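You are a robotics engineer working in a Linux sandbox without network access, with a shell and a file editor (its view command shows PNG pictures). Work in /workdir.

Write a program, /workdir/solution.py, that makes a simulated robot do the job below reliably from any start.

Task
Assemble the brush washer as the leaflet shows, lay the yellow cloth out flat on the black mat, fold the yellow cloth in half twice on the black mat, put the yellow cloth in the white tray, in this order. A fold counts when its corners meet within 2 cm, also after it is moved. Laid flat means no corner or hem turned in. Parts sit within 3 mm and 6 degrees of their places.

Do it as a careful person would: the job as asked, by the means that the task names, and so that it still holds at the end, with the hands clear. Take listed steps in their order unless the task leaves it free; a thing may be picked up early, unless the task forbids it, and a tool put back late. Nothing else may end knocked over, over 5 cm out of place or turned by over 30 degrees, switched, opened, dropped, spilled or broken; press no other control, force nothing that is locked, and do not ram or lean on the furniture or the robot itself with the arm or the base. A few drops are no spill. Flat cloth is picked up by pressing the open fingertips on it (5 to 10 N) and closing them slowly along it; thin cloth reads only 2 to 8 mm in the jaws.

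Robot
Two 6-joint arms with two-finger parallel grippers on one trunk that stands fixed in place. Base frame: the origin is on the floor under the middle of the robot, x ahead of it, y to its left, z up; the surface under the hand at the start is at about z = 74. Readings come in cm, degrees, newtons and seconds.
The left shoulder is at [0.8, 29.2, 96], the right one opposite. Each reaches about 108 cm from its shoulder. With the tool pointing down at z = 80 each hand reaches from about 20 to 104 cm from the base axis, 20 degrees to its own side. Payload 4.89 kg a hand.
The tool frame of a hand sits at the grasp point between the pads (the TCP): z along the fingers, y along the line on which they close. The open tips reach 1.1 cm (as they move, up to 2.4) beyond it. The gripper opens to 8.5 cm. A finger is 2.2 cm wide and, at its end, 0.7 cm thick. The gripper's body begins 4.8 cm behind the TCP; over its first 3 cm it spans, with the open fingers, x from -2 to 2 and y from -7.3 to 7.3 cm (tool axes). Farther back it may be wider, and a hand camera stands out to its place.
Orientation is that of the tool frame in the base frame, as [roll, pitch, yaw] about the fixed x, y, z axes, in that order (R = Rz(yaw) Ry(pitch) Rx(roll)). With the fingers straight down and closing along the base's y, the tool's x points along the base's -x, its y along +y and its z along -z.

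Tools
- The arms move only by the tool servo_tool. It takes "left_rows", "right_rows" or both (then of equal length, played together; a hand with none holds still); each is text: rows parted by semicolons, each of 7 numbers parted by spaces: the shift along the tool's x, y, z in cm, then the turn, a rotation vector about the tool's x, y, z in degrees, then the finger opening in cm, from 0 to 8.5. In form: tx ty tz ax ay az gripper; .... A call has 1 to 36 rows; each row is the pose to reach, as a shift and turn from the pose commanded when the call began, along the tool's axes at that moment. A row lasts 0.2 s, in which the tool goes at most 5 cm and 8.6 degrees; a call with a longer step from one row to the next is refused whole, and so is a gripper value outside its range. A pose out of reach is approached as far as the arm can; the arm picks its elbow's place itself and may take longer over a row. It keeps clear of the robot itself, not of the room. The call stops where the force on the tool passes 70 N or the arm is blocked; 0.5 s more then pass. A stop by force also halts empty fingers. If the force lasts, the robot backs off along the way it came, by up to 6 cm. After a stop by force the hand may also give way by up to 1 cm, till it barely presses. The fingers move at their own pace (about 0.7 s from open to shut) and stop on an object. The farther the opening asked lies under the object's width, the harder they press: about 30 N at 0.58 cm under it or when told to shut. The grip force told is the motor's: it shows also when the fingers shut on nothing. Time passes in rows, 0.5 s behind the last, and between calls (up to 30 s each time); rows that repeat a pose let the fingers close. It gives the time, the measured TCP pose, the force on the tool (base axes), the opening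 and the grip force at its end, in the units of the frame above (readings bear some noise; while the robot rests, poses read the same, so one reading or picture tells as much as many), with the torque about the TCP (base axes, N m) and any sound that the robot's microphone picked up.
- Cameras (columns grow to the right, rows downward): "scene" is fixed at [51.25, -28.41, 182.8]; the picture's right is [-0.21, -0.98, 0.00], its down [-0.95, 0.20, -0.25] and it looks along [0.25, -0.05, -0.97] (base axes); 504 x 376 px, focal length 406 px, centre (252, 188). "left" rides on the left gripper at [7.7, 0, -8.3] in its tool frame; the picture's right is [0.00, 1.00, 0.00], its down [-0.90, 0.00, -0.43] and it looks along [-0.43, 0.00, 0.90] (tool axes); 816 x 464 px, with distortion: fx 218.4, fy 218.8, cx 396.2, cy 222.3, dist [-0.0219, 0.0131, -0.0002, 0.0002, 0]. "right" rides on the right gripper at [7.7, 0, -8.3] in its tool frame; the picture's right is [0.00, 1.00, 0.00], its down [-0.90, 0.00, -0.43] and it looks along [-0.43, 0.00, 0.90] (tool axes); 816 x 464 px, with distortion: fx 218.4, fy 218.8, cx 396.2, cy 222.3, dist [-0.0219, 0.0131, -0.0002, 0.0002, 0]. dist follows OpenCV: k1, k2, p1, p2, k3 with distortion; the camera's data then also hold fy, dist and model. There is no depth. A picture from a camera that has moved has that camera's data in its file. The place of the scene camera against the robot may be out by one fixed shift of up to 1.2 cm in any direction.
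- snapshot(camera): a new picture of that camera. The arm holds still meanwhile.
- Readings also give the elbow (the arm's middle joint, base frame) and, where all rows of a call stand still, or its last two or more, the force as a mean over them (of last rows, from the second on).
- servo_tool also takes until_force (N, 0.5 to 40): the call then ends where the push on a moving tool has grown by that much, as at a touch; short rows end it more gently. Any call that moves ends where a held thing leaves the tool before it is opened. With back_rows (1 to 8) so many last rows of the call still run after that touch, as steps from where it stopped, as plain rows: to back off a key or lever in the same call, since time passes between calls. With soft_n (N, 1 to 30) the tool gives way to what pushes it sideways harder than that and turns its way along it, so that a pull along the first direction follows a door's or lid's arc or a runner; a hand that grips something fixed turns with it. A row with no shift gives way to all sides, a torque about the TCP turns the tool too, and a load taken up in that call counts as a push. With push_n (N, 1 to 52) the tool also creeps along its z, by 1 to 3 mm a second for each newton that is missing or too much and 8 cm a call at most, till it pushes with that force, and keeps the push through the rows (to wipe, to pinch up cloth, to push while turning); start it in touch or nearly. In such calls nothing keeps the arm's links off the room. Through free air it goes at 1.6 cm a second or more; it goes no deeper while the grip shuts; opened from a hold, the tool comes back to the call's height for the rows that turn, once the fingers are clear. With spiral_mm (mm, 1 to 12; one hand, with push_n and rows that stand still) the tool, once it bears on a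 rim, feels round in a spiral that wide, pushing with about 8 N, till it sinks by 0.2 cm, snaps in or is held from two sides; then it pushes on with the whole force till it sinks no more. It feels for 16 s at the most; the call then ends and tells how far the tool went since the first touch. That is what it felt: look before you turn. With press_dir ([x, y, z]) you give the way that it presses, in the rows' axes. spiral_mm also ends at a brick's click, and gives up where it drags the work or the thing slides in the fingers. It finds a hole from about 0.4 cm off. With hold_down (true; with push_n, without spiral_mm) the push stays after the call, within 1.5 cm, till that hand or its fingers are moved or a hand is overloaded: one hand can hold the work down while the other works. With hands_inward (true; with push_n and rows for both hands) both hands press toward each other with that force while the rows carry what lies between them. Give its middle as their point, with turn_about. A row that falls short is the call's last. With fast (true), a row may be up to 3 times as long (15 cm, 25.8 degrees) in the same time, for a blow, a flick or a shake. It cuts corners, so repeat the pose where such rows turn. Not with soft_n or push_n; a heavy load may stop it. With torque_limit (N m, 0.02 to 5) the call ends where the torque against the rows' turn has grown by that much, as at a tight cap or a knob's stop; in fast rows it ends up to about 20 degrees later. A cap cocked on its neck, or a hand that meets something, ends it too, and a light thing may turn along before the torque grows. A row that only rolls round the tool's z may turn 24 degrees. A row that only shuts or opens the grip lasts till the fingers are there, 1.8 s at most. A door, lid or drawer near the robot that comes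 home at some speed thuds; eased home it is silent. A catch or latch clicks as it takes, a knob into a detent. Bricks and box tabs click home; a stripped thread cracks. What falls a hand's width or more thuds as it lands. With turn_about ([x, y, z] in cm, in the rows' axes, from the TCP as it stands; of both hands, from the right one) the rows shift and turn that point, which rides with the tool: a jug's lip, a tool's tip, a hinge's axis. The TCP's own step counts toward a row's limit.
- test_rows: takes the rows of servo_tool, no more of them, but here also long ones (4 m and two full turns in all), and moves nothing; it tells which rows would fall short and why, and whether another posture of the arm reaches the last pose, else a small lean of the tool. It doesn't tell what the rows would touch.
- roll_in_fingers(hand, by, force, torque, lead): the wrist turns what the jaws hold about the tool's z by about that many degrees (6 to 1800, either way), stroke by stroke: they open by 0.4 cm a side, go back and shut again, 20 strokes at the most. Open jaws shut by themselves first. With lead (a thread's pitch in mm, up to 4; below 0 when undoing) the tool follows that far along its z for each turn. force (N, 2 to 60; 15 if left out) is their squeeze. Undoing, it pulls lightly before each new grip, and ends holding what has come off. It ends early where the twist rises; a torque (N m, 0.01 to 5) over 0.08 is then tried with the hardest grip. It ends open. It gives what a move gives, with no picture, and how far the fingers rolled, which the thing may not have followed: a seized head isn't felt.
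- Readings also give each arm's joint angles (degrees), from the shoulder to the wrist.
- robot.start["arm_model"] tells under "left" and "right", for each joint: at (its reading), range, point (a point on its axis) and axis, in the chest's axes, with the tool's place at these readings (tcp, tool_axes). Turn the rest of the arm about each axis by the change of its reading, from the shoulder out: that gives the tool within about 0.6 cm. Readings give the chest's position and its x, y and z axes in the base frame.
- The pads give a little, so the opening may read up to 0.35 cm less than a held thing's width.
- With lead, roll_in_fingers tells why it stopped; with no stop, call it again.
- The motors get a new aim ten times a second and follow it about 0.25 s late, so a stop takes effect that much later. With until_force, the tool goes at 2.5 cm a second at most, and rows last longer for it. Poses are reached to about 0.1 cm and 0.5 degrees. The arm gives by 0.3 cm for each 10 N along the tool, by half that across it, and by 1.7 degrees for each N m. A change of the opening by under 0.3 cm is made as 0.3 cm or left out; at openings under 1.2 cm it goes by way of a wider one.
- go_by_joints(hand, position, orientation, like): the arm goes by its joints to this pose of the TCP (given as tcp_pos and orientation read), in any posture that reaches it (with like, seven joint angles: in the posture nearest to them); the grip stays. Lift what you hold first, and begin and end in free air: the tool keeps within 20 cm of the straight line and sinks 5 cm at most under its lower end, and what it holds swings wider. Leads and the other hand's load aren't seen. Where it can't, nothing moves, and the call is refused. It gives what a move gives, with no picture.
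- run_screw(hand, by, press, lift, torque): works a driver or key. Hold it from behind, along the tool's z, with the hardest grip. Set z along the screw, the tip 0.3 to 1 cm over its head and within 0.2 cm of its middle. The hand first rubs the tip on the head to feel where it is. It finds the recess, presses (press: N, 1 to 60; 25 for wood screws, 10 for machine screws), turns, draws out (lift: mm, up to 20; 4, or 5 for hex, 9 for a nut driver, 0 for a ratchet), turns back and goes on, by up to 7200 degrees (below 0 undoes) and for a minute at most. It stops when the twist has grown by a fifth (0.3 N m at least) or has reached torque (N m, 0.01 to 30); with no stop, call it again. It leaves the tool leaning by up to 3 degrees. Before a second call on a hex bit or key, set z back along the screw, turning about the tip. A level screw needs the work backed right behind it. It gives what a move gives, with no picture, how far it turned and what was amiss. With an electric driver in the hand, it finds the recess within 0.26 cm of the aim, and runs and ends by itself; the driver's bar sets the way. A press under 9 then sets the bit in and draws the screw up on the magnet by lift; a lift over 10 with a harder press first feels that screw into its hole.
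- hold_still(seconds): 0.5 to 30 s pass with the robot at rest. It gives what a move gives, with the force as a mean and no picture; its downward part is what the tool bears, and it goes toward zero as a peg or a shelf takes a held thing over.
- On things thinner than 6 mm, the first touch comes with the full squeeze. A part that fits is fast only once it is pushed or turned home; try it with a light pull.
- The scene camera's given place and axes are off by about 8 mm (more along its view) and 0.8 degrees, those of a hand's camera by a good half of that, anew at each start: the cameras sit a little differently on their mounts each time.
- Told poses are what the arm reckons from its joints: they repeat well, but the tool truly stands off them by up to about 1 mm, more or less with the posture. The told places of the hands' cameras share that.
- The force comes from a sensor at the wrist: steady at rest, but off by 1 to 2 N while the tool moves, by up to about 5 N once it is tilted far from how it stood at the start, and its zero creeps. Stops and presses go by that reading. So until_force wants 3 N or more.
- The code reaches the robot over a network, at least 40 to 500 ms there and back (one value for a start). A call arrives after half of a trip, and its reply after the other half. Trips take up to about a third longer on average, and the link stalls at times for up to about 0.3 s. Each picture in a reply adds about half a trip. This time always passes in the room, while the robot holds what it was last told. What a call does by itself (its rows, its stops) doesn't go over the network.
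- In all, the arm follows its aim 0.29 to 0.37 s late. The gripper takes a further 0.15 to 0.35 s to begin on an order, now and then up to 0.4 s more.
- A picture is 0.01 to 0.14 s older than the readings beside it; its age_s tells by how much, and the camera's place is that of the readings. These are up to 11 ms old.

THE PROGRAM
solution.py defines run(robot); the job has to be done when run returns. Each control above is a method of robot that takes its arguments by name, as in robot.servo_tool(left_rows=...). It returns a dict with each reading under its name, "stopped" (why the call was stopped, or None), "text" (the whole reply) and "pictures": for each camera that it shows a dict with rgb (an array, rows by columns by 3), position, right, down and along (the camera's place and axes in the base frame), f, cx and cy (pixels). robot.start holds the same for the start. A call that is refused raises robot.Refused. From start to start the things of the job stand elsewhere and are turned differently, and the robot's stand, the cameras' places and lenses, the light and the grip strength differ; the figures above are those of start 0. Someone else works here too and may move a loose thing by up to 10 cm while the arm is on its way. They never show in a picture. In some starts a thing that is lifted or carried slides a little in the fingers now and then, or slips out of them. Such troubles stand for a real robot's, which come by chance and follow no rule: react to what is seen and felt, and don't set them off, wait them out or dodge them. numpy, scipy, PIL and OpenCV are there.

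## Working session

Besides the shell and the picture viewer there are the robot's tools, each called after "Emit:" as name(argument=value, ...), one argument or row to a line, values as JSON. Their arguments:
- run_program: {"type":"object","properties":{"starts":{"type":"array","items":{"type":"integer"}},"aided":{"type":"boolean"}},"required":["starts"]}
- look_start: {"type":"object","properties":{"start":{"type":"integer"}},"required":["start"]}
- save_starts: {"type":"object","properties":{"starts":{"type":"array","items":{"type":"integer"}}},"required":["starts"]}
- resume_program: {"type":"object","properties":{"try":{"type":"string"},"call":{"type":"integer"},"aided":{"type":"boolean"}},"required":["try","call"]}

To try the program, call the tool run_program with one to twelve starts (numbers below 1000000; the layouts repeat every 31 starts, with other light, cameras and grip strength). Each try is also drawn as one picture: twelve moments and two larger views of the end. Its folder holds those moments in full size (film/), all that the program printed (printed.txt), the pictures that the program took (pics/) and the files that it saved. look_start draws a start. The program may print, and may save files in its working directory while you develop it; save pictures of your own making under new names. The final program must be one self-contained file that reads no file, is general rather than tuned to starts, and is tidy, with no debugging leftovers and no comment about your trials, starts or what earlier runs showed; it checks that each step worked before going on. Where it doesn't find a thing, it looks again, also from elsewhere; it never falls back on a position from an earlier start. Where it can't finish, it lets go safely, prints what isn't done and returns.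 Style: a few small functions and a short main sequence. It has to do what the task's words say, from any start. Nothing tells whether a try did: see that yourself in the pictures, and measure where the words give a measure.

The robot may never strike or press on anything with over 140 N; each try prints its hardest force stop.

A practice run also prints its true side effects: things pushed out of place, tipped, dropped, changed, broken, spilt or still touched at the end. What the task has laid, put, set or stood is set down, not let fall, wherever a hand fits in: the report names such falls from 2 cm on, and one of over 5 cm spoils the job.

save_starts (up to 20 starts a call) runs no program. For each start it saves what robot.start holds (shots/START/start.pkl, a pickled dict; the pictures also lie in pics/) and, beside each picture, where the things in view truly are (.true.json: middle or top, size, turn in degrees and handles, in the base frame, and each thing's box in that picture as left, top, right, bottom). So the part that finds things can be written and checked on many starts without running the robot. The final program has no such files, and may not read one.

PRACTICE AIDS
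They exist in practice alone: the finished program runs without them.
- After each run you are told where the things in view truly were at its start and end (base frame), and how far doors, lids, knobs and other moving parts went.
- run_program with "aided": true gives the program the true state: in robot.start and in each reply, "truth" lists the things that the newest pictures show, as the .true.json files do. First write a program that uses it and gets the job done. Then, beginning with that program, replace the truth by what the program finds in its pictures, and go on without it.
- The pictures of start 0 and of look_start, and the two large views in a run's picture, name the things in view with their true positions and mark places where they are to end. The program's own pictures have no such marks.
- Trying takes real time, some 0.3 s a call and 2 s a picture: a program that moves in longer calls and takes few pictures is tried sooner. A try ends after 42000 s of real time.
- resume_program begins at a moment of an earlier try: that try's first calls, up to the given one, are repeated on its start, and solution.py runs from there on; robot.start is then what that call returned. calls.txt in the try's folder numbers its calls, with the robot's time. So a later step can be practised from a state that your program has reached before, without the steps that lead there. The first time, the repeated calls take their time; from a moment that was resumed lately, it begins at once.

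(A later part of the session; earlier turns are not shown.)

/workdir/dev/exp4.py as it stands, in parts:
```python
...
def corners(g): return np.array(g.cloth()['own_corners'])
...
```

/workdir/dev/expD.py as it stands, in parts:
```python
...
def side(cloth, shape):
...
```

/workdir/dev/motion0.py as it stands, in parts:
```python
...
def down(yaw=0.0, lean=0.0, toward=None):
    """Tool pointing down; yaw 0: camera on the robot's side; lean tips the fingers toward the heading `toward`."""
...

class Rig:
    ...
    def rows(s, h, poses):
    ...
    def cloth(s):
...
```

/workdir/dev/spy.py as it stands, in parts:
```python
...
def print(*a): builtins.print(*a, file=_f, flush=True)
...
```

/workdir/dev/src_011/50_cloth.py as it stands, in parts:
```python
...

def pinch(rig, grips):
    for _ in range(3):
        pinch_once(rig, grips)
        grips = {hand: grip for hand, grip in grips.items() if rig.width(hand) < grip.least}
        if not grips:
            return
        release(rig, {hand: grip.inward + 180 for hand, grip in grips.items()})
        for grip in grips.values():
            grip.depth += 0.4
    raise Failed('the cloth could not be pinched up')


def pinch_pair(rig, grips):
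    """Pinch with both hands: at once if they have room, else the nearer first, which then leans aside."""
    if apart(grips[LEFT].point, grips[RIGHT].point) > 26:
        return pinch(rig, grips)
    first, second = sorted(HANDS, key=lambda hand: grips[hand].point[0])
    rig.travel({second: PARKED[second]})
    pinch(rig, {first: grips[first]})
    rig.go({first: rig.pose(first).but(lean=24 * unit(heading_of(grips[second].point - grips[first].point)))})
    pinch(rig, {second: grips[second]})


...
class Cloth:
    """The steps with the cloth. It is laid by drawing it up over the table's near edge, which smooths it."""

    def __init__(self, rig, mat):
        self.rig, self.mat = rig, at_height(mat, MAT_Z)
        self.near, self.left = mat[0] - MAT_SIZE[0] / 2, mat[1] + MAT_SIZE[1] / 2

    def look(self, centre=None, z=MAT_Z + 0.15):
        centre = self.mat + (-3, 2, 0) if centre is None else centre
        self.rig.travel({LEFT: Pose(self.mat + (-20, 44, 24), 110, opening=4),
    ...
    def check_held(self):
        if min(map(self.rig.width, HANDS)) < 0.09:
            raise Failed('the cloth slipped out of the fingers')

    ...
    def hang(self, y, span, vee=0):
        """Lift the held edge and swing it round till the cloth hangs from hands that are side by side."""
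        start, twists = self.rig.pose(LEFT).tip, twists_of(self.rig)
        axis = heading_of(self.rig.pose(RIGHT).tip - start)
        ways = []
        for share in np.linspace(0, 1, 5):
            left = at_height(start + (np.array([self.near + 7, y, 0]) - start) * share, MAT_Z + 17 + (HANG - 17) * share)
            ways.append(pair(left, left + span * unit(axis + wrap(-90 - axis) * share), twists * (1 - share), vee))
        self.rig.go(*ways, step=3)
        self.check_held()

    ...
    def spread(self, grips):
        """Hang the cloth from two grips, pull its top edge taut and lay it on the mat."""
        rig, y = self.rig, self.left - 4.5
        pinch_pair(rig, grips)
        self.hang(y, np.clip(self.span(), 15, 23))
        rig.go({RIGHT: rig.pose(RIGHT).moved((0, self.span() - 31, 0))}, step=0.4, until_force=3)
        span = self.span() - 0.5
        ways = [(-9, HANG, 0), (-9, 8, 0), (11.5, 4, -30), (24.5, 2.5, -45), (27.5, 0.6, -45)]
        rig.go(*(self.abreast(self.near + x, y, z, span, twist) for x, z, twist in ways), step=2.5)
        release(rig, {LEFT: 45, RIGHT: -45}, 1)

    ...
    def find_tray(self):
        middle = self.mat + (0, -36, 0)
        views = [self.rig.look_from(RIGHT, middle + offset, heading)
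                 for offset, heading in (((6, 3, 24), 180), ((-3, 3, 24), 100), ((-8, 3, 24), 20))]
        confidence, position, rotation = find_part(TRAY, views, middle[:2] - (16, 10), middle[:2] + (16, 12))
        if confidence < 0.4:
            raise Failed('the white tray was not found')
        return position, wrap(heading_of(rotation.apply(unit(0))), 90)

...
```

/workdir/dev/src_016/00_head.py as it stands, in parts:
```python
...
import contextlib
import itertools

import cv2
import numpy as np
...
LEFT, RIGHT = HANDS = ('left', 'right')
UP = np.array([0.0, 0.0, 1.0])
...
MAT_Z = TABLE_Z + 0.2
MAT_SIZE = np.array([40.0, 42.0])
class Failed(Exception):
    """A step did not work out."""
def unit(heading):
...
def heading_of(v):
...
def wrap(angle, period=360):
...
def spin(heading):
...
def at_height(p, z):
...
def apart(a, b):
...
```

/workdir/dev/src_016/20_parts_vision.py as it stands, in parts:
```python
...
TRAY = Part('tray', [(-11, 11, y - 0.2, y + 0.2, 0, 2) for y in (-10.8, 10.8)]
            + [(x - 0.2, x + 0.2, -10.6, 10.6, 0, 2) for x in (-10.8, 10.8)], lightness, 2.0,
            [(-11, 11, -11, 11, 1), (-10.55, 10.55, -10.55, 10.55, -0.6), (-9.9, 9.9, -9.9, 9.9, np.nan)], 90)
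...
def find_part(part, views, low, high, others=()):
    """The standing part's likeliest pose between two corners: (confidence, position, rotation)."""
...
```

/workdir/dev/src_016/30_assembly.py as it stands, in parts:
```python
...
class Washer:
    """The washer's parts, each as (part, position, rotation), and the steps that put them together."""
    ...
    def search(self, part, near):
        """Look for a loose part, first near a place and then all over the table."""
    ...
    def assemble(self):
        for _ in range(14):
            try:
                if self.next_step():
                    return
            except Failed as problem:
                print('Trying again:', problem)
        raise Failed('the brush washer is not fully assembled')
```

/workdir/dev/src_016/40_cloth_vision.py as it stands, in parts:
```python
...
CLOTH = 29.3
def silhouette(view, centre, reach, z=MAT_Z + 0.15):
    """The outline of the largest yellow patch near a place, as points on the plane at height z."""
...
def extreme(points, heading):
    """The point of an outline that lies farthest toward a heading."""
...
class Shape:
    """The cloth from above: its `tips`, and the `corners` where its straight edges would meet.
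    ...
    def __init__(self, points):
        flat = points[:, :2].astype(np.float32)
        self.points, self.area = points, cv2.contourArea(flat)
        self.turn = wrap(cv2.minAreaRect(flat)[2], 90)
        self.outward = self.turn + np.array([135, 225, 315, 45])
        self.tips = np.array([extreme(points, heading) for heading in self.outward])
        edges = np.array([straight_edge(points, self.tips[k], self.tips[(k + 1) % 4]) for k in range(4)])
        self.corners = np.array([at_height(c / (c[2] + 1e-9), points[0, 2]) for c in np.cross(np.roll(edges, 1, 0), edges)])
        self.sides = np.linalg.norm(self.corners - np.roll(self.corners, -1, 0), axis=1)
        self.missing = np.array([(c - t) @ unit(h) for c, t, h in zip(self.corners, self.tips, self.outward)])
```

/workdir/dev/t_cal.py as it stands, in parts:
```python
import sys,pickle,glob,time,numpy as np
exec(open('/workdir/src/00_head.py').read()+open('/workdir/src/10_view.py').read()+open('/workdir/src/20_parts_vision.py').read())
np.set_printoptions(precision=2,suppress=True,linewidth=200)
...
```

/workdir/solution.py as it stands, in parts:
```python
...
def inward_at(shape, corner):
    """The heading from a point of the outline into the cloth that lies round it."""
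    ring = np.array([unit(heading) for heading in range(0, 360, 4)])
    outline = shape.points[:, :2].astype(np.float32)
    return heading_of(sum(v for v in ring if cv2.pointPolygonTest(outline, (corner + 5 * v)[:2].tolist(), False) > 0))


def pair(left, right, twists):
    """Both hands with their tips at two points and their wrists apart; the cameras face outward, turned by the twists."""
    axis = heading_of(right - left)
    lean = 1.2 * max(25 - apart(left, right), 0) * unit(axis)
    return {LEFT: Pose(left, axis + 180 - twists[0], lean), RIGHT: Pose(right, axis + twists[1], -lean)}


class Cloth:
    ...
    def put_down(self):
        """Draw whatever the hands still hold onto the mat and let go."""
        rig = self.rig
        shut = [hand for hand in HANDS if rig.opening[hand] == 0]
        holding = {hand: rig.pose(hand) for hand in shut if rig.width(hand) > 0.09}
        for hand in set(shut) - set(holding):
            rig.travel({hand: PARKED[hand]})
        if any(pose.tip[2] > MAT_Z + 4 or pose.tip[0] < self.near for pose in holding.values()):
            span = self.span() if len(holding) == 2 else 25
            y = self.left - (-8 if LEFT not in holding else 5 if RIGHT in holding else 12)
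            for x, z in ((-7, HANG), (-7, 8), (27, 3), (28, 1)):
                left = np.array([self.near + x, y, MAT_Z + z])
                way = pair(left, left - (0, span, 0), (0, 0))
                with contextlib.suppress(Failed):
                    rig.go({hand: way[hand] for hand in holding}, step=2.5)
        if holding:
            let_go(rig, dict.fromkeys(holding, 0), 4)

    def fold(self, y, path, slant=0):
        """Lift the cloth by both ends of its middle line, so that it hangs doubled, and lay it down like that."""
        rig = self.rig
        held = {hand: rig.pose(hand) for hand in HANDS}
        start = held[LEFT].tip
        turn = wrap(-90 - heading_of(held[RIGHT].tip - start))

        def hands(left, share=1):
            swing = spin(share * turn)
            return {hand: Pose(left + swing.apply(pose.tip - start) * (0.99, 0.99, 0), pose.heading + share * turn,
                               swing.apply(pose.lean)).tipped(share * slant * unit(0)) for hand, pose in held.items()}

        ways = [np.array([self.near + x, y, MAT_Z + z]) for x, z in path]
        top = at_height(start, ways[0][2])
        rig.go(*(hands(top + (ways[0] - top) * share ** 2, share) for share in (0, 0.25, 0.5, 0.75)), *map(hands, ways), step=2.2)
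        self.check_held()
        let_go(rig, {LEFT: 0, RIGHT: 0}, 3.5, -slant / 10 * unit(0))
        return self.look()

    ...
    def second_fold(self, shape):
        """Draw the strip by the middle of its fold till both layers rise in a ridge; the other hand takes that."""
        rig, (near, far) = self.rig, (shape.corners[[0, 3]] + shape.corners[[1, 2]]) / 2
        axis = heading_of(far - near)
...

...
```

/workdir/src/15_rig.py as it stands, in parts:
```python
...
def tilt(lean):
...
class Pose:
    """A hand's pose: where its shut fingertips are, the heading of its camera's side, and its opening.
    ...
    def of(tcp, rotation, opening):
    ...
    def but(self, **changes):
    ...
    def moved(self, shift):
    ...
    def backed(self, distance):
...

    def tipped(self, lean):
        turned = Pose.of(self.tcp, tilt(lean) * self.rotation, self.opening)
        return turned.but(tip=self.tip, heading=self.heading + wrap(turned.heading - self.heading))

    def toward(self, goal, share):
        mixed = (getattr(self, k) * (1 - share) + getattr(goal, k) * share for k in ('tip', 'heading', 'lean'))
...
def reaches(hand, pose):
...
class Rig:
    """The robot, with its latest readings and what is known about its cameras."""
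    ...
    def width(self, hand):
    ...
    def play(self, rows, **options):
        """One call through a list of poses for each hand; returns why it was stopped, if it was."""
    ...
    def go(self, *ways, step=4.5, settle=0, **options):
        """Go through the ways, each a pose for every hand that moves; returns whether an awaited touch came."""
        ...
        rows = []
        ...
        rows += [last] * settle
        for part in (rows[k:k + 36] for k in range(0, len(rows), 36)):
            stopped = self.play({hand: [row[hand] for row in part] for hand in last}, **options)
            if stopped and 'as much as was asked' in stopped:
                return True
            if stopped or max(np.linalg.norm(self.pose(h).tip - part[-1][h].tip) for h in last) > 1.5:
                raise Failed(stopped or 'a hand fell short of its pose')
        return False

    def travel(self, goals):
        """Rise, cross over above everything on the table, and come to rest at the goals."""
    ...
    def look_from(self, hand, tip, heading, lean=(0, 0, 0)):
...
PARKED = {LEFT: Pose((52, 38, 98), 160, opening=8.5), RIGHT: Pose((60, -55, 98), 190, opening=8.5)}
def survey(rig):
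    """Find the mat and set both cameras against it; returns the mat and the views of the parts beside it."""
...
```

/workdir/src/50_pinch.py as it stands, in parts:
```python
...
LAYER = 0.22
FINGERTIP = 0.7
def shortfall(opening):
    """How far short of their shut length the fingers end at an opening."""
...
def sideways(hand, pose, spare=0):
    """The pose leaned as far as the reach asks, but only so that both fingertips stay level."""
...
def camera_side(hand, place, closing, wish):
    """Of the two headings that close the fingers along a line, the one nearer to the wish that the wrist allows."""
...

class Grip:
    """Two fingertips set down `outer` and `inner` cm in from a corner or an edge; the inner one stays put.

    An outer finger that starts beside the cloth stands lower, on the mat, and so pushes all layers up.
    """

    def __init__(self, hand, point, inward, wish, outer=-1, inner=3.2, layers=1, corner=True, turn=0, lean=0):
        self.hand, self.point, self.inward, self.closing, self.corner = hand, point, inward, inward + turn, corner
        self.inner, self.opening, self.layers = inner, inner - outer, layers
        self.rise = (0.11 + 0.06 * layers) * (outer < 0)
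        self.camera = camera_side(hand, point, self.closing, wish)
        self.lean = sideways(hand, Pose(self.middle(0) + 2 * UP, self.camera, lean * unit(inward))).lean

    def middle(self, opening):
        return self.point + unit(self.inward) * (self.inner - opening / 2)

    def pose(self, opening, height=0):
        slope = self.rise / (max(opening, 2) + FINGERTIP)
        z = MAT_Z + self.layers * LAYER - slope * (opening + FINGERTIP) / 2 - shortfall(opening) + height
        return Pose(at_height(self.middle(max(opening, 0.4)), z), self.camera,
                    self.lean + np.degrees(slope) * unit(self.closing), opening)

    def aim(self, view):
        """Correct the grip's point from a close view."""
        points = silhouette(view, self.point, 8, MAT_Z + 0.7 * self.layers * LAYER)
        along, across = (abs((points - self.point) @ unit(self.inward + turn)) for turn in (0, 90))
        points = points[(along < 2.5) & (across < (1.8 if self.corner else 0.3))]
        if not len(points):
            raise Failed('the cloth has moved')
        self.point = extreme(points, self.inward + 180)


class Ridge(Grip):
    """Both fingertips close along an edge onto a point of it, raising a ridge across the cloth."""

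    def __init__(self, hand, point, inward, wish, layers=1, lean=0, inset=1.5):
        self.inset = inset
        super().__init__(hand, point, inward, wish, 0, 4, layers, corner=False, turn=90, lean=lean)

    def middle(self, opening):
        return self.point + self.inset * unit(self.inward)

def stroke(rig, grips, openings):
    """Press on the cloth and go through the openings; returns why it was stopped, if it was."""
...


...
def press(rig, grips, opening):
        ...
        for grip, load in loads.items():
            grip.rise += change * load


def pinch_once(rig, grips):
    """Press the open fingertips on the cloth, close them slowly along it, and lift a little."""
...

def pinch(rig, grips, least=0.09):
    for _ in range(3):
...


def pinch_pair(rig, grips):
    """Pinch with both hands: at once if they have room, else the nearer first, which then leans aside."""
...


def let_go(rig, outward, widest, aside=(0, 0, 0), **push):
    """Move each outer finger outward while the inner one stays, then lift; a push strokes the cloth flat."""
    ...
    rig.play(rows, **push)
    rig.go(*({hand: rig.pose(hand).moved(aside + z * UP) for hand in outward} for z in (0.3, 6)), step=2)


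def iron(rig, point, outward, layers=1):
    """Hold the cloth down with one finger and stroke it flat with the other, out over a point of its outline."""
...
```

```bash
cd /workdir; cp -r src dev/src_017; python3 - <<'P'
import re
def sub(f,a,b):
    s=open(f).read(); assert s.count(a)==1,(f,a,s.count(a)); open(f,'w').write(s.replace(a,b))
sub('src/00_head.py','import itertools\n','import itertools\nimport re\n')
sub('src/15_rig.py','''    def tipped(self, lean):
        turned = Pose.of(self.tcp, tilt(lean) * self.rotation, self.opening)
        return turned.but(tip=self.tip, heading=self.heading + wrap(turned.heading - self.heading))

''','')
sub('src/15_rig.py','''        for part in (rows[k:k + 36] for k in range(0, len(rows), 36)):
            stopped = self.play({hand: [row[hand] for row in part] for hand in last}, **options)
            if stopped and 'as much as was asked' in stopped:
                return True
            if stopped or max(np.linalg.norm(self.pose(h).tip - part[-1][h].tip) for h in last) > 1.5:
                raise Failed(stopped or 'a hand fell short of its pose')
        return False
''','''        for first in range(0, len(rows), 36):
            part, widths = rows[first:first + 36], {hand: self.width(hand) for hand in last}
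            stopped = self.play({hand: [row[hand] for row in part] for hand in last}, **options) or ''
            if 'as much as was asked' in stopped:
                return True
            if 'left the tool' in stopped and all(self.width(hand) > widths[hand] - 0.15 for hand in last):
                rest = rows[first + int(re.search(r'row (\\d+)', stopped)[1]):]
                return bool(rest) and self.go(*rest, step=step, **options)
            if stopped or max(np.linalg.norm(self.pose(h).tip - part[-1][h].tip) for h in last) > 1.5:
                raise Failed(stopped or 'a hand fell short of its pose')
        return False
''')
sub('src/40_cloth_vision.py','''        self.points, self.area = points, cv2.contourArea(flat)
''','''        self.points, self.share = points, cv2.contourArea(flat) / CLOTH ** 2
''')
open('src/40_cloth_vision.py','a').write('''
    def is_whole(self):
        return self.share > 0.95 and self.sides.min() > CLOTH - 0.8

    def is_folded(self, folds, leeway=0.0):
        """Whether no layer stands out from the outline that so many folds leave."""
        longest = (CLOTH + 1.6 if folds == 1 else CLOTH / 2 + 1.4, CLOTH / 2 + (1.1 if folds == 1 else 1.4))
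        return 0.9 < self.share * 2 ** folds < 1.16 + leeway / 10 and (self.sides < np.tile(longest, 2) + leeway).all()
''')
s=open('src/50_pinch.py').read()
s=s[:s.index('class Grip:')]+'''class Grip:
    """Two fingertips set down `outer` and `inner` cm in from a corner; the inner one stays put.

    An outer finger that starts beside the cloth stands lower, on the mat, and so pushes all layers up.
    With both fingers on the cloth, only the top layer comes.
    """
    least, window = 0.09, 1.8

    def __init__(self, hand, point, inward, wish, outer=-1, inner=3.2, layers=1, turn=0, lean=0):
        self.hand, self.point, self.inward, self.closing = hand, point, inward, inward + turn
        self.inner, self.opening, self.layers = inner, inner - outer, layers
        self.rise = self.step = (0.11 + 0.06 * layers) * (outer < 0)
        self.camera = camera_side(hand, point, self.closing, wish)
        self.lean = sideways(hand, Pose(self.middle(0) + 2 * UP, self.camera, lean * unit(inward))).lean

    def middle(self, opening):
        return self.point + unit(self.inward) * (self.inner - opening / 2)

    def pose(self, opening, height=0):
        slope = self.rise / (max(opening, 2) + FINGERTIP)
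        z = MAT_Z + self.layers * LAYER - slope * (opening + FINGERTIP) / 2 - shortfall(opening) + height
        return Pose(at_height(self.middle(max(opening, 0.4)), z), self.camera,
                    self.lean + np.degrees(slope) * unit(self.closing), opening)

    def aim(self, view):
        """Correct the grip's point from a close view."""
        points = silhouette(view, self.point, 8, MAT_Z + 0.7 * self.layers * LAYER)
        along, across = (abs((points - self.point) @ unit(self.inward + turn)) for turn in (0, 90))
        points = points[(along < 2.5) & (across < self.window)]
        if not len(points):
            raise Failed('the cloth has moved')
        self.point, self.rise = extreme(points, self.inward + 180), self.step

    def holds(self, rig):
        return self.least < rig.width(self.hand) < 1.5


class Ridge(Grip):
    """Both fingertips close along an edge onto a point of it, raising a ridge across all layers of the cloth."""
    window = 0.3

    def __init__(self, hand, point, inward, wish, layers=1, lean=0, inset=1.5):
        self.inset, self.least = inset, 0.09 if layers == 1 else 0.3
        super().__init__(hand, point, inward, wish, 0, 4, layers, turn=90, lean=lean)

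    def middle(self, opening):
        return self.point + self.inset * unit(self.inward)


'''+s[s.index('def stroke('):s.index('def pinch(rig')].replace('grip.rise += change * load','grip.rise = min(grip.rise + change * load, grip.step + 0.2)')+'''def pinch(rig, grips):
    for _ in range(3):
        pinch_once(rig, grips)
        grips = {hand: grip for hand, grip in grips.items() if not grip.holds(rig)}
        if not grips:
            return
        let_go(rig, {hand: grip.closing + 180 for hand, grip in grips.items()}, 4)
    raise Failed('the cloth could not be pinched up')


def pinch_ridges(rig, grips):
    """Pinch up ridges; if one lacks a layer, stroke them all flat again."""
    pinch_once(rig, grips)
    if not all(grip.holds(rig) for grip in grips.values()):
        rig.go({hand: grip.pose(0, 0.4) for hand, grip in grips.items()})
        stroke(rig, grips, [0] * 4)
        stroke(rig, grips, np.arange(1.3, 4.6, 0.4))
        rig.go({hand: grip.pose(4.5).backed(6) for hand, grip in grips.items()})
        raise Failed('the fingers did not catch every layer')


'''+s[s.index('def pinch_pair('):s.index('def iron(')].replace('aside=(0, 0, 0), ','').replace('aside + z * UP','z * UP')+'''def poise(rig, place, height, line, opening=0.0, bias=0.0):
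    """Bring the right hand over a place, its fingers one behind the other along a line; returns its pose."""
    pose = Pose(at_height(place, MAT_Z + height), camera_side(RIGHT, place, line, 180), bias * unit(line), opening)
    rig.travel({RIGHT: sideways(RIGHT, pose, 3)})
    return rig.pose(RIGHT)


def iron(rig, corner, outward):
    """Hold the cloth down with one finger and stroke it flat with the other, out over a corner."""
    pose = poise(rig, corner - 6.5 * unit(outward), 1.4, outward, 1.3, 0.8)
    rig.play({RIGHT: [pose] * 4}, push_n=5)
    let_go(rig, {RIGHT: outward}, 8.3, push_n=5)


def pat(rig, corner, outward, height, drift):
    """Press a raised corner down; drifting inward on the way draws out a tip that points down."""
    pose = poise(rig, corner - 1.4 * unit(outward), height, outward)
    shares = (*np.linspace(0.125, 1, 8), 1, 1, 1, 0.8, 0.6, 0.4, 0.2, 0)
    rig.play({RIGHT: [pose.moved(-share * drift * unit(outward)) for share in shares]}, push_n=5)
    rig.go({RIGHT: rig.pose(RIGHT).moved(4 * UP)}, step=1)


def tap(rig, point, outward, depth):
    """Push the shut fingers along the mat against an edge, so that the layers that stand out slide in."""
    pose = poise(rig, point + 2.2 * unit(outward), 0.6, outward)
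    rig.go({RIGHT: pose.moved(-1.2 * UP)}, step=0.15, until_force=3)
    pose = rig.pose(RIGHT).moved(0.1 * UP)
    rig.go(*({RIGHT: pose.moved(-way * unit(outward))} for way in (0, 1.5 + depth, 1.5 + depth, 0)), step=0.4)
'''
open('src/50_pinch.py','w').write(s)
P
cat > src/60_cloth.py <<'P'


# ---------------------------------------------------------------- spreading, folding and carrying the cloth

HANG = 31
VEE, DRAW, HEM = 18, 5, 0.6
TAP = (1.0, 1.2)


def inward_at(shape, corner):
    """The heading from a point of the outline into the cloth that lies round it."""
    ring = np.array([unit(heading) for heading in range(0, 360, 4)])
    outline = shape.points[:, :2].astype(np.float32)
    inside = [cv2.pointPolygonTest(outline, (corner + 5 * v)[:2].tolist(), False) > 0 for v in ring]
    return heading_of(ring[inside].sum(0))


def pair(left, right, twists):
    """Both hands with their tips at two points and their wrists apart; the cameras face outward, turned by the twists."""
    axis = heading_of(right - left)
    lean = 1.2 * max(25 - apart(left, right), 0) * unit(axis)
    return {LEFT: Pose(left, axis + 180 - twists[0], lean), RIGHT: Pose(right, axis + twists[1], -lean)}


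class Cloth:
    """The steps with the cloth. It is laid by drawing it up over the table's near edge, which smooths it."""

    def __init__(self, rig, mat):
        self.rig, self.mat = rig, at_height(mat, MAT_Z)
        self.near, self.left = mat[0] - MAT_SIZE[0] / 2, mat[1] + MAT_SIZE[1] / 2
        self.folds, self.layered, self.strokes = 0, False, np.zeros(4, int)

    def look(self, *places):
        """The cloth's shape, seen from over the first of the places, or else of the table, where it shows."""
        for place in (*places, *(self.mat + offset for offset in ((-3, 2, 0), (-3, -30, 0), (-3, 20, 0)))):
            self.rig.travel({LEFT: Pose(self.mat + (-20, 50, 24), 110, opening=4),
                             RIGHT: Pose(at_height(place, MAT_Z) + (7, 0, 25), 180, (-8, 0, 0), 8.5)})
            with contextlib.suppress(Failed):
                return Shape(silhouette(self.rig.look(RIGHT), place, 28, MAT_Z + 0.15 + 0.4 * (self.folds == 2)))
        raise Failed('the yellow cloth was not found')

    def check_held(self, hands=HANDS):
        if min(map(self.rig.width, hands)) < Grip.least:
            raise Failed('the cloth slipped out of the fingers')

    def span(self):
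        return apart(self.rig.pose(LEFT).tip, self.rig.pose(RIGHT).tip)

    def abreast(self, x, y, z, span, twists):
        left = np.array([self.near + x, y, MAT_Z + z])
        return {hand: sideways(hand, pose, 1.2) for hand, pose in pair(left, left - (0, span, 0), twists).items()}

    def hang(self, y, span):
        """Lift the held edge and swing it round till the cloth hangs from hands that are side by side."""
        left, right = self.rig.pose(LEFT), self.rig.pose(RIGHT)
        axis = heading_of(right.tip - left.tip)
        twists = np.array([wrap(axis + 180 - left.heading), wrap(right.heading - axis)])
        square, ways = 180 * np.round(twists / 180), []
        for share in np.linspace(0, 1, 5):
            tip = at_height(left.tip + (np.array([self.near + 7, y, 0]) - left.tip) * share, MAT_Z + HANG - 14 * (1 - share))
            ways.append(pair(tip, tip + span * unit(axis + wrap(-90 - axis) * share), twists + (square - twists) * share))
        self.rig.go(*ways, step=3)
        self.check_held()
        return square

    def spread(self, grips):
        """Hang the cloth from two grips, pull its top edge taut and lay it on the mat."""
        rig, inset = self.rig, 0.7 * grips[LEFT].inner
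        y, end = self.left - 2.5 - inset, CLOTH + 2.8 - inset
        pinch_pair(rig, grips)
        square = self.hang(y, np.clip(self.span(), 15, CLOTH - 2 * inset - 2))
        rig.go({RIGHT: rig.pose(RIGHT).moved((0, self.span() - 31, 0))}, step=0.4, until_force=3)
        span = self.span() - 0.5
        ways = [(-9, HANG, 0), (-9, 8, 0), (11.5, 4, -30), (end - 3, 2.5, -45), (end, 0.7, -45)]
        rig.go(*(self.abreast(x, y, z, span, square + twist) for x, z, twist in ways), step=2.5)
        let_go(rig, {LEFT: 45, RIGHT: -45}, grips[LEFT].inner + 0.8, push_n=5)

    def fetch(self, shape, point, goal):
        """With the right hand, draw a point of the outline low over the mat to a goal."""
        rig, inward = self.rig, inward_at(shape, point)
        pinch(rig, {RIGHT: Grip(RIGHT, point, inward, 230)})
        start = rig.pose(RIGHT)
        goal = start.but(tip=at_height(goal, MAT_Z + 0.7))
        rig.go({RIGHT: start.moved(1.2 * UP)}, {RIGHT: goal.moved(2 * UP)}, {RIGHT: goal}, step=2.5)
        let_go(rig, {RIGHT: inward + 180}, 4, push_n=5)

    def open_out(self, shape):
        """Spread the cloth from two neighbouring corners of its outline; where it lies in layers, by the top one."""
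        left, right = extreme(shape.points, 125), extreme(shape.points, 235)
        if shape.share > 0.62:
            left, right = shape.tips[[0, 3]]
        elif apart(left, right) < 11:
            right = extreme(shape.points, 70)
        if min(left[0], right[0]) < self.near + 1:
            far = extreme(shape.points, 0)
            return self.fetch(shape, far, np.minimum(far + (8, 0, 0), self.mat + (16, 12, 0)))
        peel = dict(outer=1.2, inner=5.2, layers=2) if self.layered and shape.share < 0.62 else {}
        if peel and apart(left, right) < 19:
            self.layered = False
            pinch(self.rig, {RIGHT: Grip(RIGHT, left, inward_at(shape, left), 230, **peel)})
            return self.put_down()
        if not reaches(LEFT, Pose(left + 3 * unit(inward_at(shape, left)) + 2 * UP, 90)):
            return self.fetch(shape, left, (self.near + 6, self.left - 5))
        axis = heading_of(right - left)
        self.spread({LEFT: Grip(LEFT, left, inward_at(shape, left), axis + 180, **peel),
                     RIGHT: Grip(RIGHT, right, inward_at(shape, right), axis + 360, **peel)})
        self.layered, self.strokes = not peel, np.zeros(4, int)

    def smooth(self, shape, corners):
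        """Iron corners that are turned in, and pat those that stay so."""
        for k in corners:
            if self.strokes[k] % 2:
                pat(self.rig, shape.corners[k], shape.outward[k], 2.0, 1.6)
            else:
                iron(self.rig, shape.corners[k], shape.outward[k])
            self.strokes[k] += 1

    def put_down(self):
        """Draw whatever the hands still hold onto the mat and let go."""
        rig = self.rig
        shut = [hand for hand in HANDS if rig.opening[hand] == 0]
        holding = [hand for hand in shut if rig.width(hand) > Grip.least]
        for hand in set(shut) - set(holding):
            rig.travel({hand: PARKED[hand]})
        low = all(rig.pose(hand).tip[2] < MAT_Z + 4 and rig.pose(hand).tip[0] > self.near for hand in holding)
        if len(holding) == 1 or not low:
            span = self.span() if len(holding) == 2 else 25
            y = self.left - (-8 if LEFT not in holding else 5 if RIGHT in holding else 12)
            end = 28 if LEFT in holding else 37
            lifted = {hand: rig.pose(hand).but(tip=at_height(rig.pose(hand).tip, MAT_Z + HANG)) for hand in holding}
            lefts = [np.array([self.near + x, y, MAT_Z + z]) for x, z in ((-7, HANG), (-7, 8), (end - 1, 3), (end, 1))]
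            for way in [lifted] + [pair(left, left - (0, span, 0), (0, 0)) for left in lefts]:
                with contextlib.suppress(Failed):
                    rig.go({hand: way[hand] for hand in holding}, step=2.5)
        if holding:
            let_go(rig, dict.fromkeys(holding, 0), 4)

    def fold(self, y):
        """Lift the cloth by both ends of its middle line, so that it hangs doubled, and lay it down like that."""
        rig = self.rig
        held = {hand: rig.pose(hand) for hand in HANDS}
        start = held[LEFT].tip
        turn = wrap(-90 - heading_of(held[RIGHT].tip - start))

        def hands(left, share=1):
            swing = spin(share * turn)
            return {hand: Pose(left + swing.apply(pose.tip - start) * (0.99, 0.99, 0), pose.heading + share * turn,
                               swing.apply(pose.lean)) for hand, pose in held.items()}

        ways = [np.array([self.near + x, y, MAT_Z + z]) for x, z in ((-7, 17), (-7, 6), (8, 4), (14, 2), (15, 1))]
        top = at_height(start, ways[0][2])
        rig.go(*(hands(top + (ways[0] - top) * share ** 2, share) for share in (0, 0.25, 0.5, 0.75)), *map(hands, ways), step=2.2)
        self.check_held()
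        let_go(rig, {LEFT: 0, RIGHT: 0}, 3.5)
        self.folds += 1

    def first_fold(self, shape):
        left, right = (shape.corners[[0, 1]] + shape.corners[[3, 2]]) / 2
        axis = heading_of(right - left)
        pinch_ridges(self.rig, {LEFT: Ridge(LEFT, left, axis, 90), RIGHT: Ridge(RIGHT, right, axis + 180, 270)})
        self.fold(self.left - 4)

    def second_fold(self, shape):
        """Draw the strip by the middle of its fold till both layers rise in a ridge; the other hand takes that."""
        rig, (near, far) = self.rig, (shape.corners[[0, 3]] + shape.corners[[1, 2]]) / 2
        axis = heading_of(far - near)
        fold = Ridge(RIGHT, far, axis + 180, 180, 2, VEE, inset=0.8)
        pinch_ridges(rig, {RIGHT: fold})
        rig.go({RIGHT: fold.pose(0, 2.5).moved(2 * unit(axis))}, {RIGHT: fold.pose(0, 3).moved(DRAW * unit(axis))}, step=0.7)
        hem = Ridge(LEFT, fold.point + (DRAW - CLOTH / 2) * unit(axis), axis, 180, 2, VEE)
        rig.travel({LEFT: hem.pose(6).backed(6)})
        offsets = silhouette(rig.look(LEFT), hem.point, 9) - hem.point
        along, across = offsets @ unit(axis), offsets @ unit(axis + 90)
        hem.point += np.median([0, *along[(abs(along) < 3) & (abs(abs(across) - 5.5) < 1)]]) * unit(axis)
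        rig.go({LEFT: hem.pose(6.5, HEM)}, step=1)
        rig.play({LEFT: [hem.pose(opening, HEM) for opening in (*np.linspace(5.8, 1.2, 8), 0, 0, 0)]})
        if rig.width(LEFT) < 0.35:
            raise Failed('the fingers did not catch both hems')
        self.fold(self.left - 5)
        self.neaten(self.look())

    def neaten(self, shape):
        """Square the stack of corners and press it down."""
        if shape.is_folded(2, leeway=2):
            edge = shape.points[abs((shape.points - shape.corners[0]) @ unit(shape.turn - 90) - TAP[0]) < 1.1]
            beyond = ((edge - shape.corners[0]) @ unit(shape.turn + 180)).max()
            tap(self.rig, shape.corners[0] + TAP[0] * unit(shape.turn - 90) + beyond * unit(shape.turn + 180), shape.turn + 180, TAP[1])
            shape = self.look()
            pat(self.rig, shape.tips[0], shape.outward[0], 2.8, 0)

    def find_tray(self):
        middle = self.mat + (0, -36, 0)
        views = [self.rig.look_from(RIGHT, middle + offset, heading)
                 for offset, heading in (((6, 3, 24), 180), ((-3, 3, 24), 100), ((-8, 3, 24), 20))]
        confidence, position, rotation = find_part(TRAY, views, middle[:2] - (16, 10), middle[:2] + (16, 12))
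        if confidence < 0.4:
            raise Failed('the white tray was not found')
        return position, wrap(heading_of(rotation.apply(unit(0))), 90)

    def stow(self, shape):
        """Draw the packet by its closed corner, which holds all layers, over the tray's rim and into its far corner."""
        rig, (tray, turn) = self.rig, self.find_tray()
        grip = Grip(RIGHT, shape.tips[2], shape.outward[2] + 180, 225, inner=3.3, layers=4)
        pinch(rig, {RIGHT: grip})
        now, out = rig.pose(RIGHT), turn - 45
        end = tray + 7.3 * unit(out - 6)
        entry = end - 24 * unit(out - 7)
        first = heading_of(entry - now.tip)
        stops = [(now.tip + 2.5 * unit(grip.inward + 180), wrap(grip.inward + 180), 3),
                 ((now.tip + entry) / 2, (first + wrap(grip.inward + 180)) / 2, 4), (entry, (first + out) / 2, 5),
                 (end - 8 * unit(out - 3), out + 3, 4), (end - 2 * unit(out), out + 3, 2), (end, out, 1)]
        rig.go(*({RIGHT: Pose(at_height(place, MAT_Z + z), now.heading + wrap(heading - grip.inward - 180),
                              2.2 * max(self.mat[1] - 34 - place[1], 0) * unit(-90))} for place, heading, z in stops), step=1.5)
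        let_go(rig, {RIGHT: out}, grip.inner + 0.5)
        shape = self.look(tray + (-3, 5, 0))
        if abs(spin(-turn).apply(shape.points - tray)[:, :2]).max() > 13 or not shape.is_folded(2, leeway=2):
            self.folds, self.layered = 0, True
            raise Failed('the cloth does not lie folded in the tray')

    def next_step(self):
        """Look at the cloth and do what it needs next; returns whether it is in the tray."""
        shape = self.look()
        if self.folds and not shape.is_folded(self.folds):
            print('The fold is not neat; the cloth is opened again.')
            self.folds, self.layered = 0, True
        turned_in = np.flatnonzero((shape.missing > 0.55) & (self.strokes < 3))
        if self.folds == 2:
            self.stow(shape)
            return True
        if self.folds == 1:
            self.second_fold(shape)
        elif shape.is_whole() and len(turned_in):
            self.smooth(shape, turned_in)
        elif shape.is_whole() and shape.missing.max() < 1.2:
            self.first_fold(shape)
        else:
            self.open_out(shape)
        return False

    def fold_and_stow(self):
        for _ in range(30):
            try:
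                if self.next_step():
                    return
            except Failed as problem:
                print('Trying again:', problem)
                self.put_down()
        raise Failed(f'the cloth is not {("laid flat and folded", "folded twice", "in the tray")[self.folds]}')
P
cat > src/90_main.py <<'P'


def run(robot):
    rig = Rig(robot)
    try:
        mat, views = survey(rig)
        Washer(rig, mat, views).assemble()
        Cloth(rig, mat).fold_and_stow()
    except Failed as problem:
        print('The job is not done:', problem)
    with contextlib.suppress(Failed):
        rig.travel(PARKED)
P
sed -n 60,125p src/50_pinch.py; cat dev/mock2.py
```

```text
class Ridge(Grip):
    """Both fingertips close along an edge onto a point of it, raising a ridge across all layers of the cloth."""
    window = 0.3

    def __init__(self, hand, point, inward, wish, layers=1, lean=0, inset=1.5):
        self.inset, self.least = inset, 0.09 if layers == 1 else 0.3
        super().__init__(hand, point, inward, wish, 0, 4, layers, turn=90, lean=lean)

    def middle(self, opening):
        return self.point + self.inset * unit(self.inward)


def stroke(rig, grips, openings):
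    """Press on the cloth and go through the openings; returns why it was stopped, if it was."""
    rows = {}
    for hand, grip in grips.items():
        height = rig.pose(hand).tip[2] - grip.pose(rig.width(hand)).tip[2]
        rows[hand] = [grip.pose(opening, height) for opening in openings]
    return rig.play(rows, push_n=8)


def load_on(rig, grip, unloaded):
    """Which fingertip bears the press: from -1 for the outer one alone to 1 for the inner one alone."""
    force, moment = rig.wrench(grip.hand) - unloaded
    along, across = unit(grip.closing), unit(grip.closing + 90)
    offset = -(100 * moment @ across + FINGER * force @ along) / max(force[2], 3)
    return np.clip(2 * offset / (grip.opening + FINGERTIP), -1, 1)


def press(rig, grips, opening):
    """Set the open fingertips down, and tip the tools till both fingers bear."""
    rig.go({hand: grip.pose(opening, 1.0) for hand, grip in grips.items()}, settle=4)
    unloaded = {hand: rig.wrench(hand) for hand in grips}
    stroke(rig, grips, [opening] * 4)
    for change in (0.12, 0.09, 0.06, 0.03):
        stroke(rig, grips, [opening] * 3)
        loads = {grip: load_on(rig, grip, unloaded[hand]) for hand, grip in grips.items()}
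        if max(map(abs, loads.values())) < 0.55:
            return
        for grip, load in loads.items():
            grip.rise = min(grip.rise + change * load, grip.step + 0.2)


def pinch_once(rig, grips):
    """Press the open fingertips on the cloth, close them slowly along it, and lift a little."""
    opening = max(grip.opening for grip in grips.values())
    rig.travel({hand: grip.pose(opening).backed(6) for hand, grip in grips.items()})
    for hand, grip in grips.items():
        grip.aim(rig.look(hand))
    press(rig, grips, opening)
    for _ in range(3):
        if not stroke(rig, grips, [*np.arange(min(map(rig.width, grips)) - 0.4, 1.15, -0.4), 0, 0, 0]):
            break
    for _ in range(3):
        if not rig.play({hand: [grip.pose(0, height) for height in (0.7, 1.5)] for hand, grip in grips.items()}):
            break


def pinch(rig, grips):
    for _ in range(3):
        pinch_once(rig, grips)
        grips = {hand: grip for hand, grip in grips.items() if not grip.holds(rig)}
        if not grips:
            return
# kinematic stand-in with the parts' truth as vision: catches typos, reach and roll limits
import sys,os,pickle,json,glob,numpy as np
from scipy.spatial.transform import Rotation as Rot
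sys.path.insert(0,'/workdir'); os.makedirs('/tmp/mock',exist_ok=True); os.chdir('/tmp/mock')
import solution as S
class Refused(Exception): pass
class M:
    Refused=Refused
    def __init__(s,k):
        st=s.start=pickle.load(open('/workdir/shots/%s/start.pkl'%k,'rb')); s.T={}
        for f in glob.glob('/workdir/shots/%s/pics/*.true.json'%k):
            for t in json.load(open(f))['things']: s.T.setdefault(t['name'],t)
        s.T['white tray']['centre']=s.T['white tray'].get('top') or s.T['white tray']['centre']
        s.p={h:np.array(st[h+'_tcp_pos']) for h in('left','right')}; s.R={h:Rot.from_euler('xyz',st[h+'_orientation'],degrees=True) for h in s.p}; s.w={h:8.5 for h in s.p}; s.t=0; s.roll={}; s.held=0.3
    def rep(s):
        r=dict(time_s=s.t,stopped=None,text='',truth=list(s.T.values()))
        for h in s.p: r.update({h+'_tcp_pos':s.p[h].tolist(),h+'_orientation':s.R[h].as_euler('xyz',degrees=True).tolist(),h+'_grip_width':max(s.w[h],s.held),h+'_ft_force':[0,0,0],h+'_moment':[0,0,0]})
        return r
    def servo_tool(s,**kw):
        for h in s.p:
            if h+'_rows' not in kw: continue
            A=np.array([[float(x) for x in r.split()] for r in kw[h+'_rows'].split(';')]); assert len(A)<=36
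            p0,R0=s.p[h],s.R[h]; bad=set()
            for a in A:
                p=p0+R0.apply(a[:3]); R=R0*Rot.from_rotvec(a[3:6],degrees=True); k=3 if kw.get('fast') else 1
                assert np.linalg.norm(p-s.p[h])<=5.001*k and (s.R[h].inv()*R).magnitude()<=np.radians(8.6*k) and 0<=a[6]<=8.5,(h,a)
                e,ro,_=S.arm_at(h,S.Pose.of(p,R,0))
                if e>81.3: bad.add('stretch%.1f@%s'%(e,p.round()))
                if abs(ro)>173 or abs(ro-s.roll.get(h,ro))>90: bad.add('roll')
                s.p[h],s.R[h],s.w[h],s.roll[h]=p,R,a[6],ro
            if bad: S.print('!!',h,bad,s.p[h].round(1),'t',round(s.t))
        s.t+=0.2*len(A)+0.8; return s.rep()
    def snapshot(s,camera): return dict(pictures={camera:s.start['pictures'][camera]})
def setup(k):
    m=M(k); S.Spy.snapshot=lambda s,camera: m.snapshot(camera)
    S.find_mat=lambda v: np.array([*m.T['black mat']['top'][:2],0]); S.calibrate=lambda v,mo,mat: mat
    def fp(part,views,low,high,others=()):
        t=m.T[S.NAMES[part.name]]; return 0.9,S.at_height(t['centre'],74),S.spin(t['yaw'])
    S.find_part=fp; S.fit_edges=lambda part,views,p,r,*a,**k:(0.9,p,r); return m
if __name__=='__main__':
    pick=S.Washer.pick
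    for k in sys.argv[1:]:
        m=setup(k)
        def pk(w,part,hand,grasp,width): m.held=width; return pick(w,part,hand,grasp,width)
        S.Washer.pick=pk; S.Washer.insert=lambda *a:0; S.print('== start',k); S.run(m); S.print('time',round(m.t))
```

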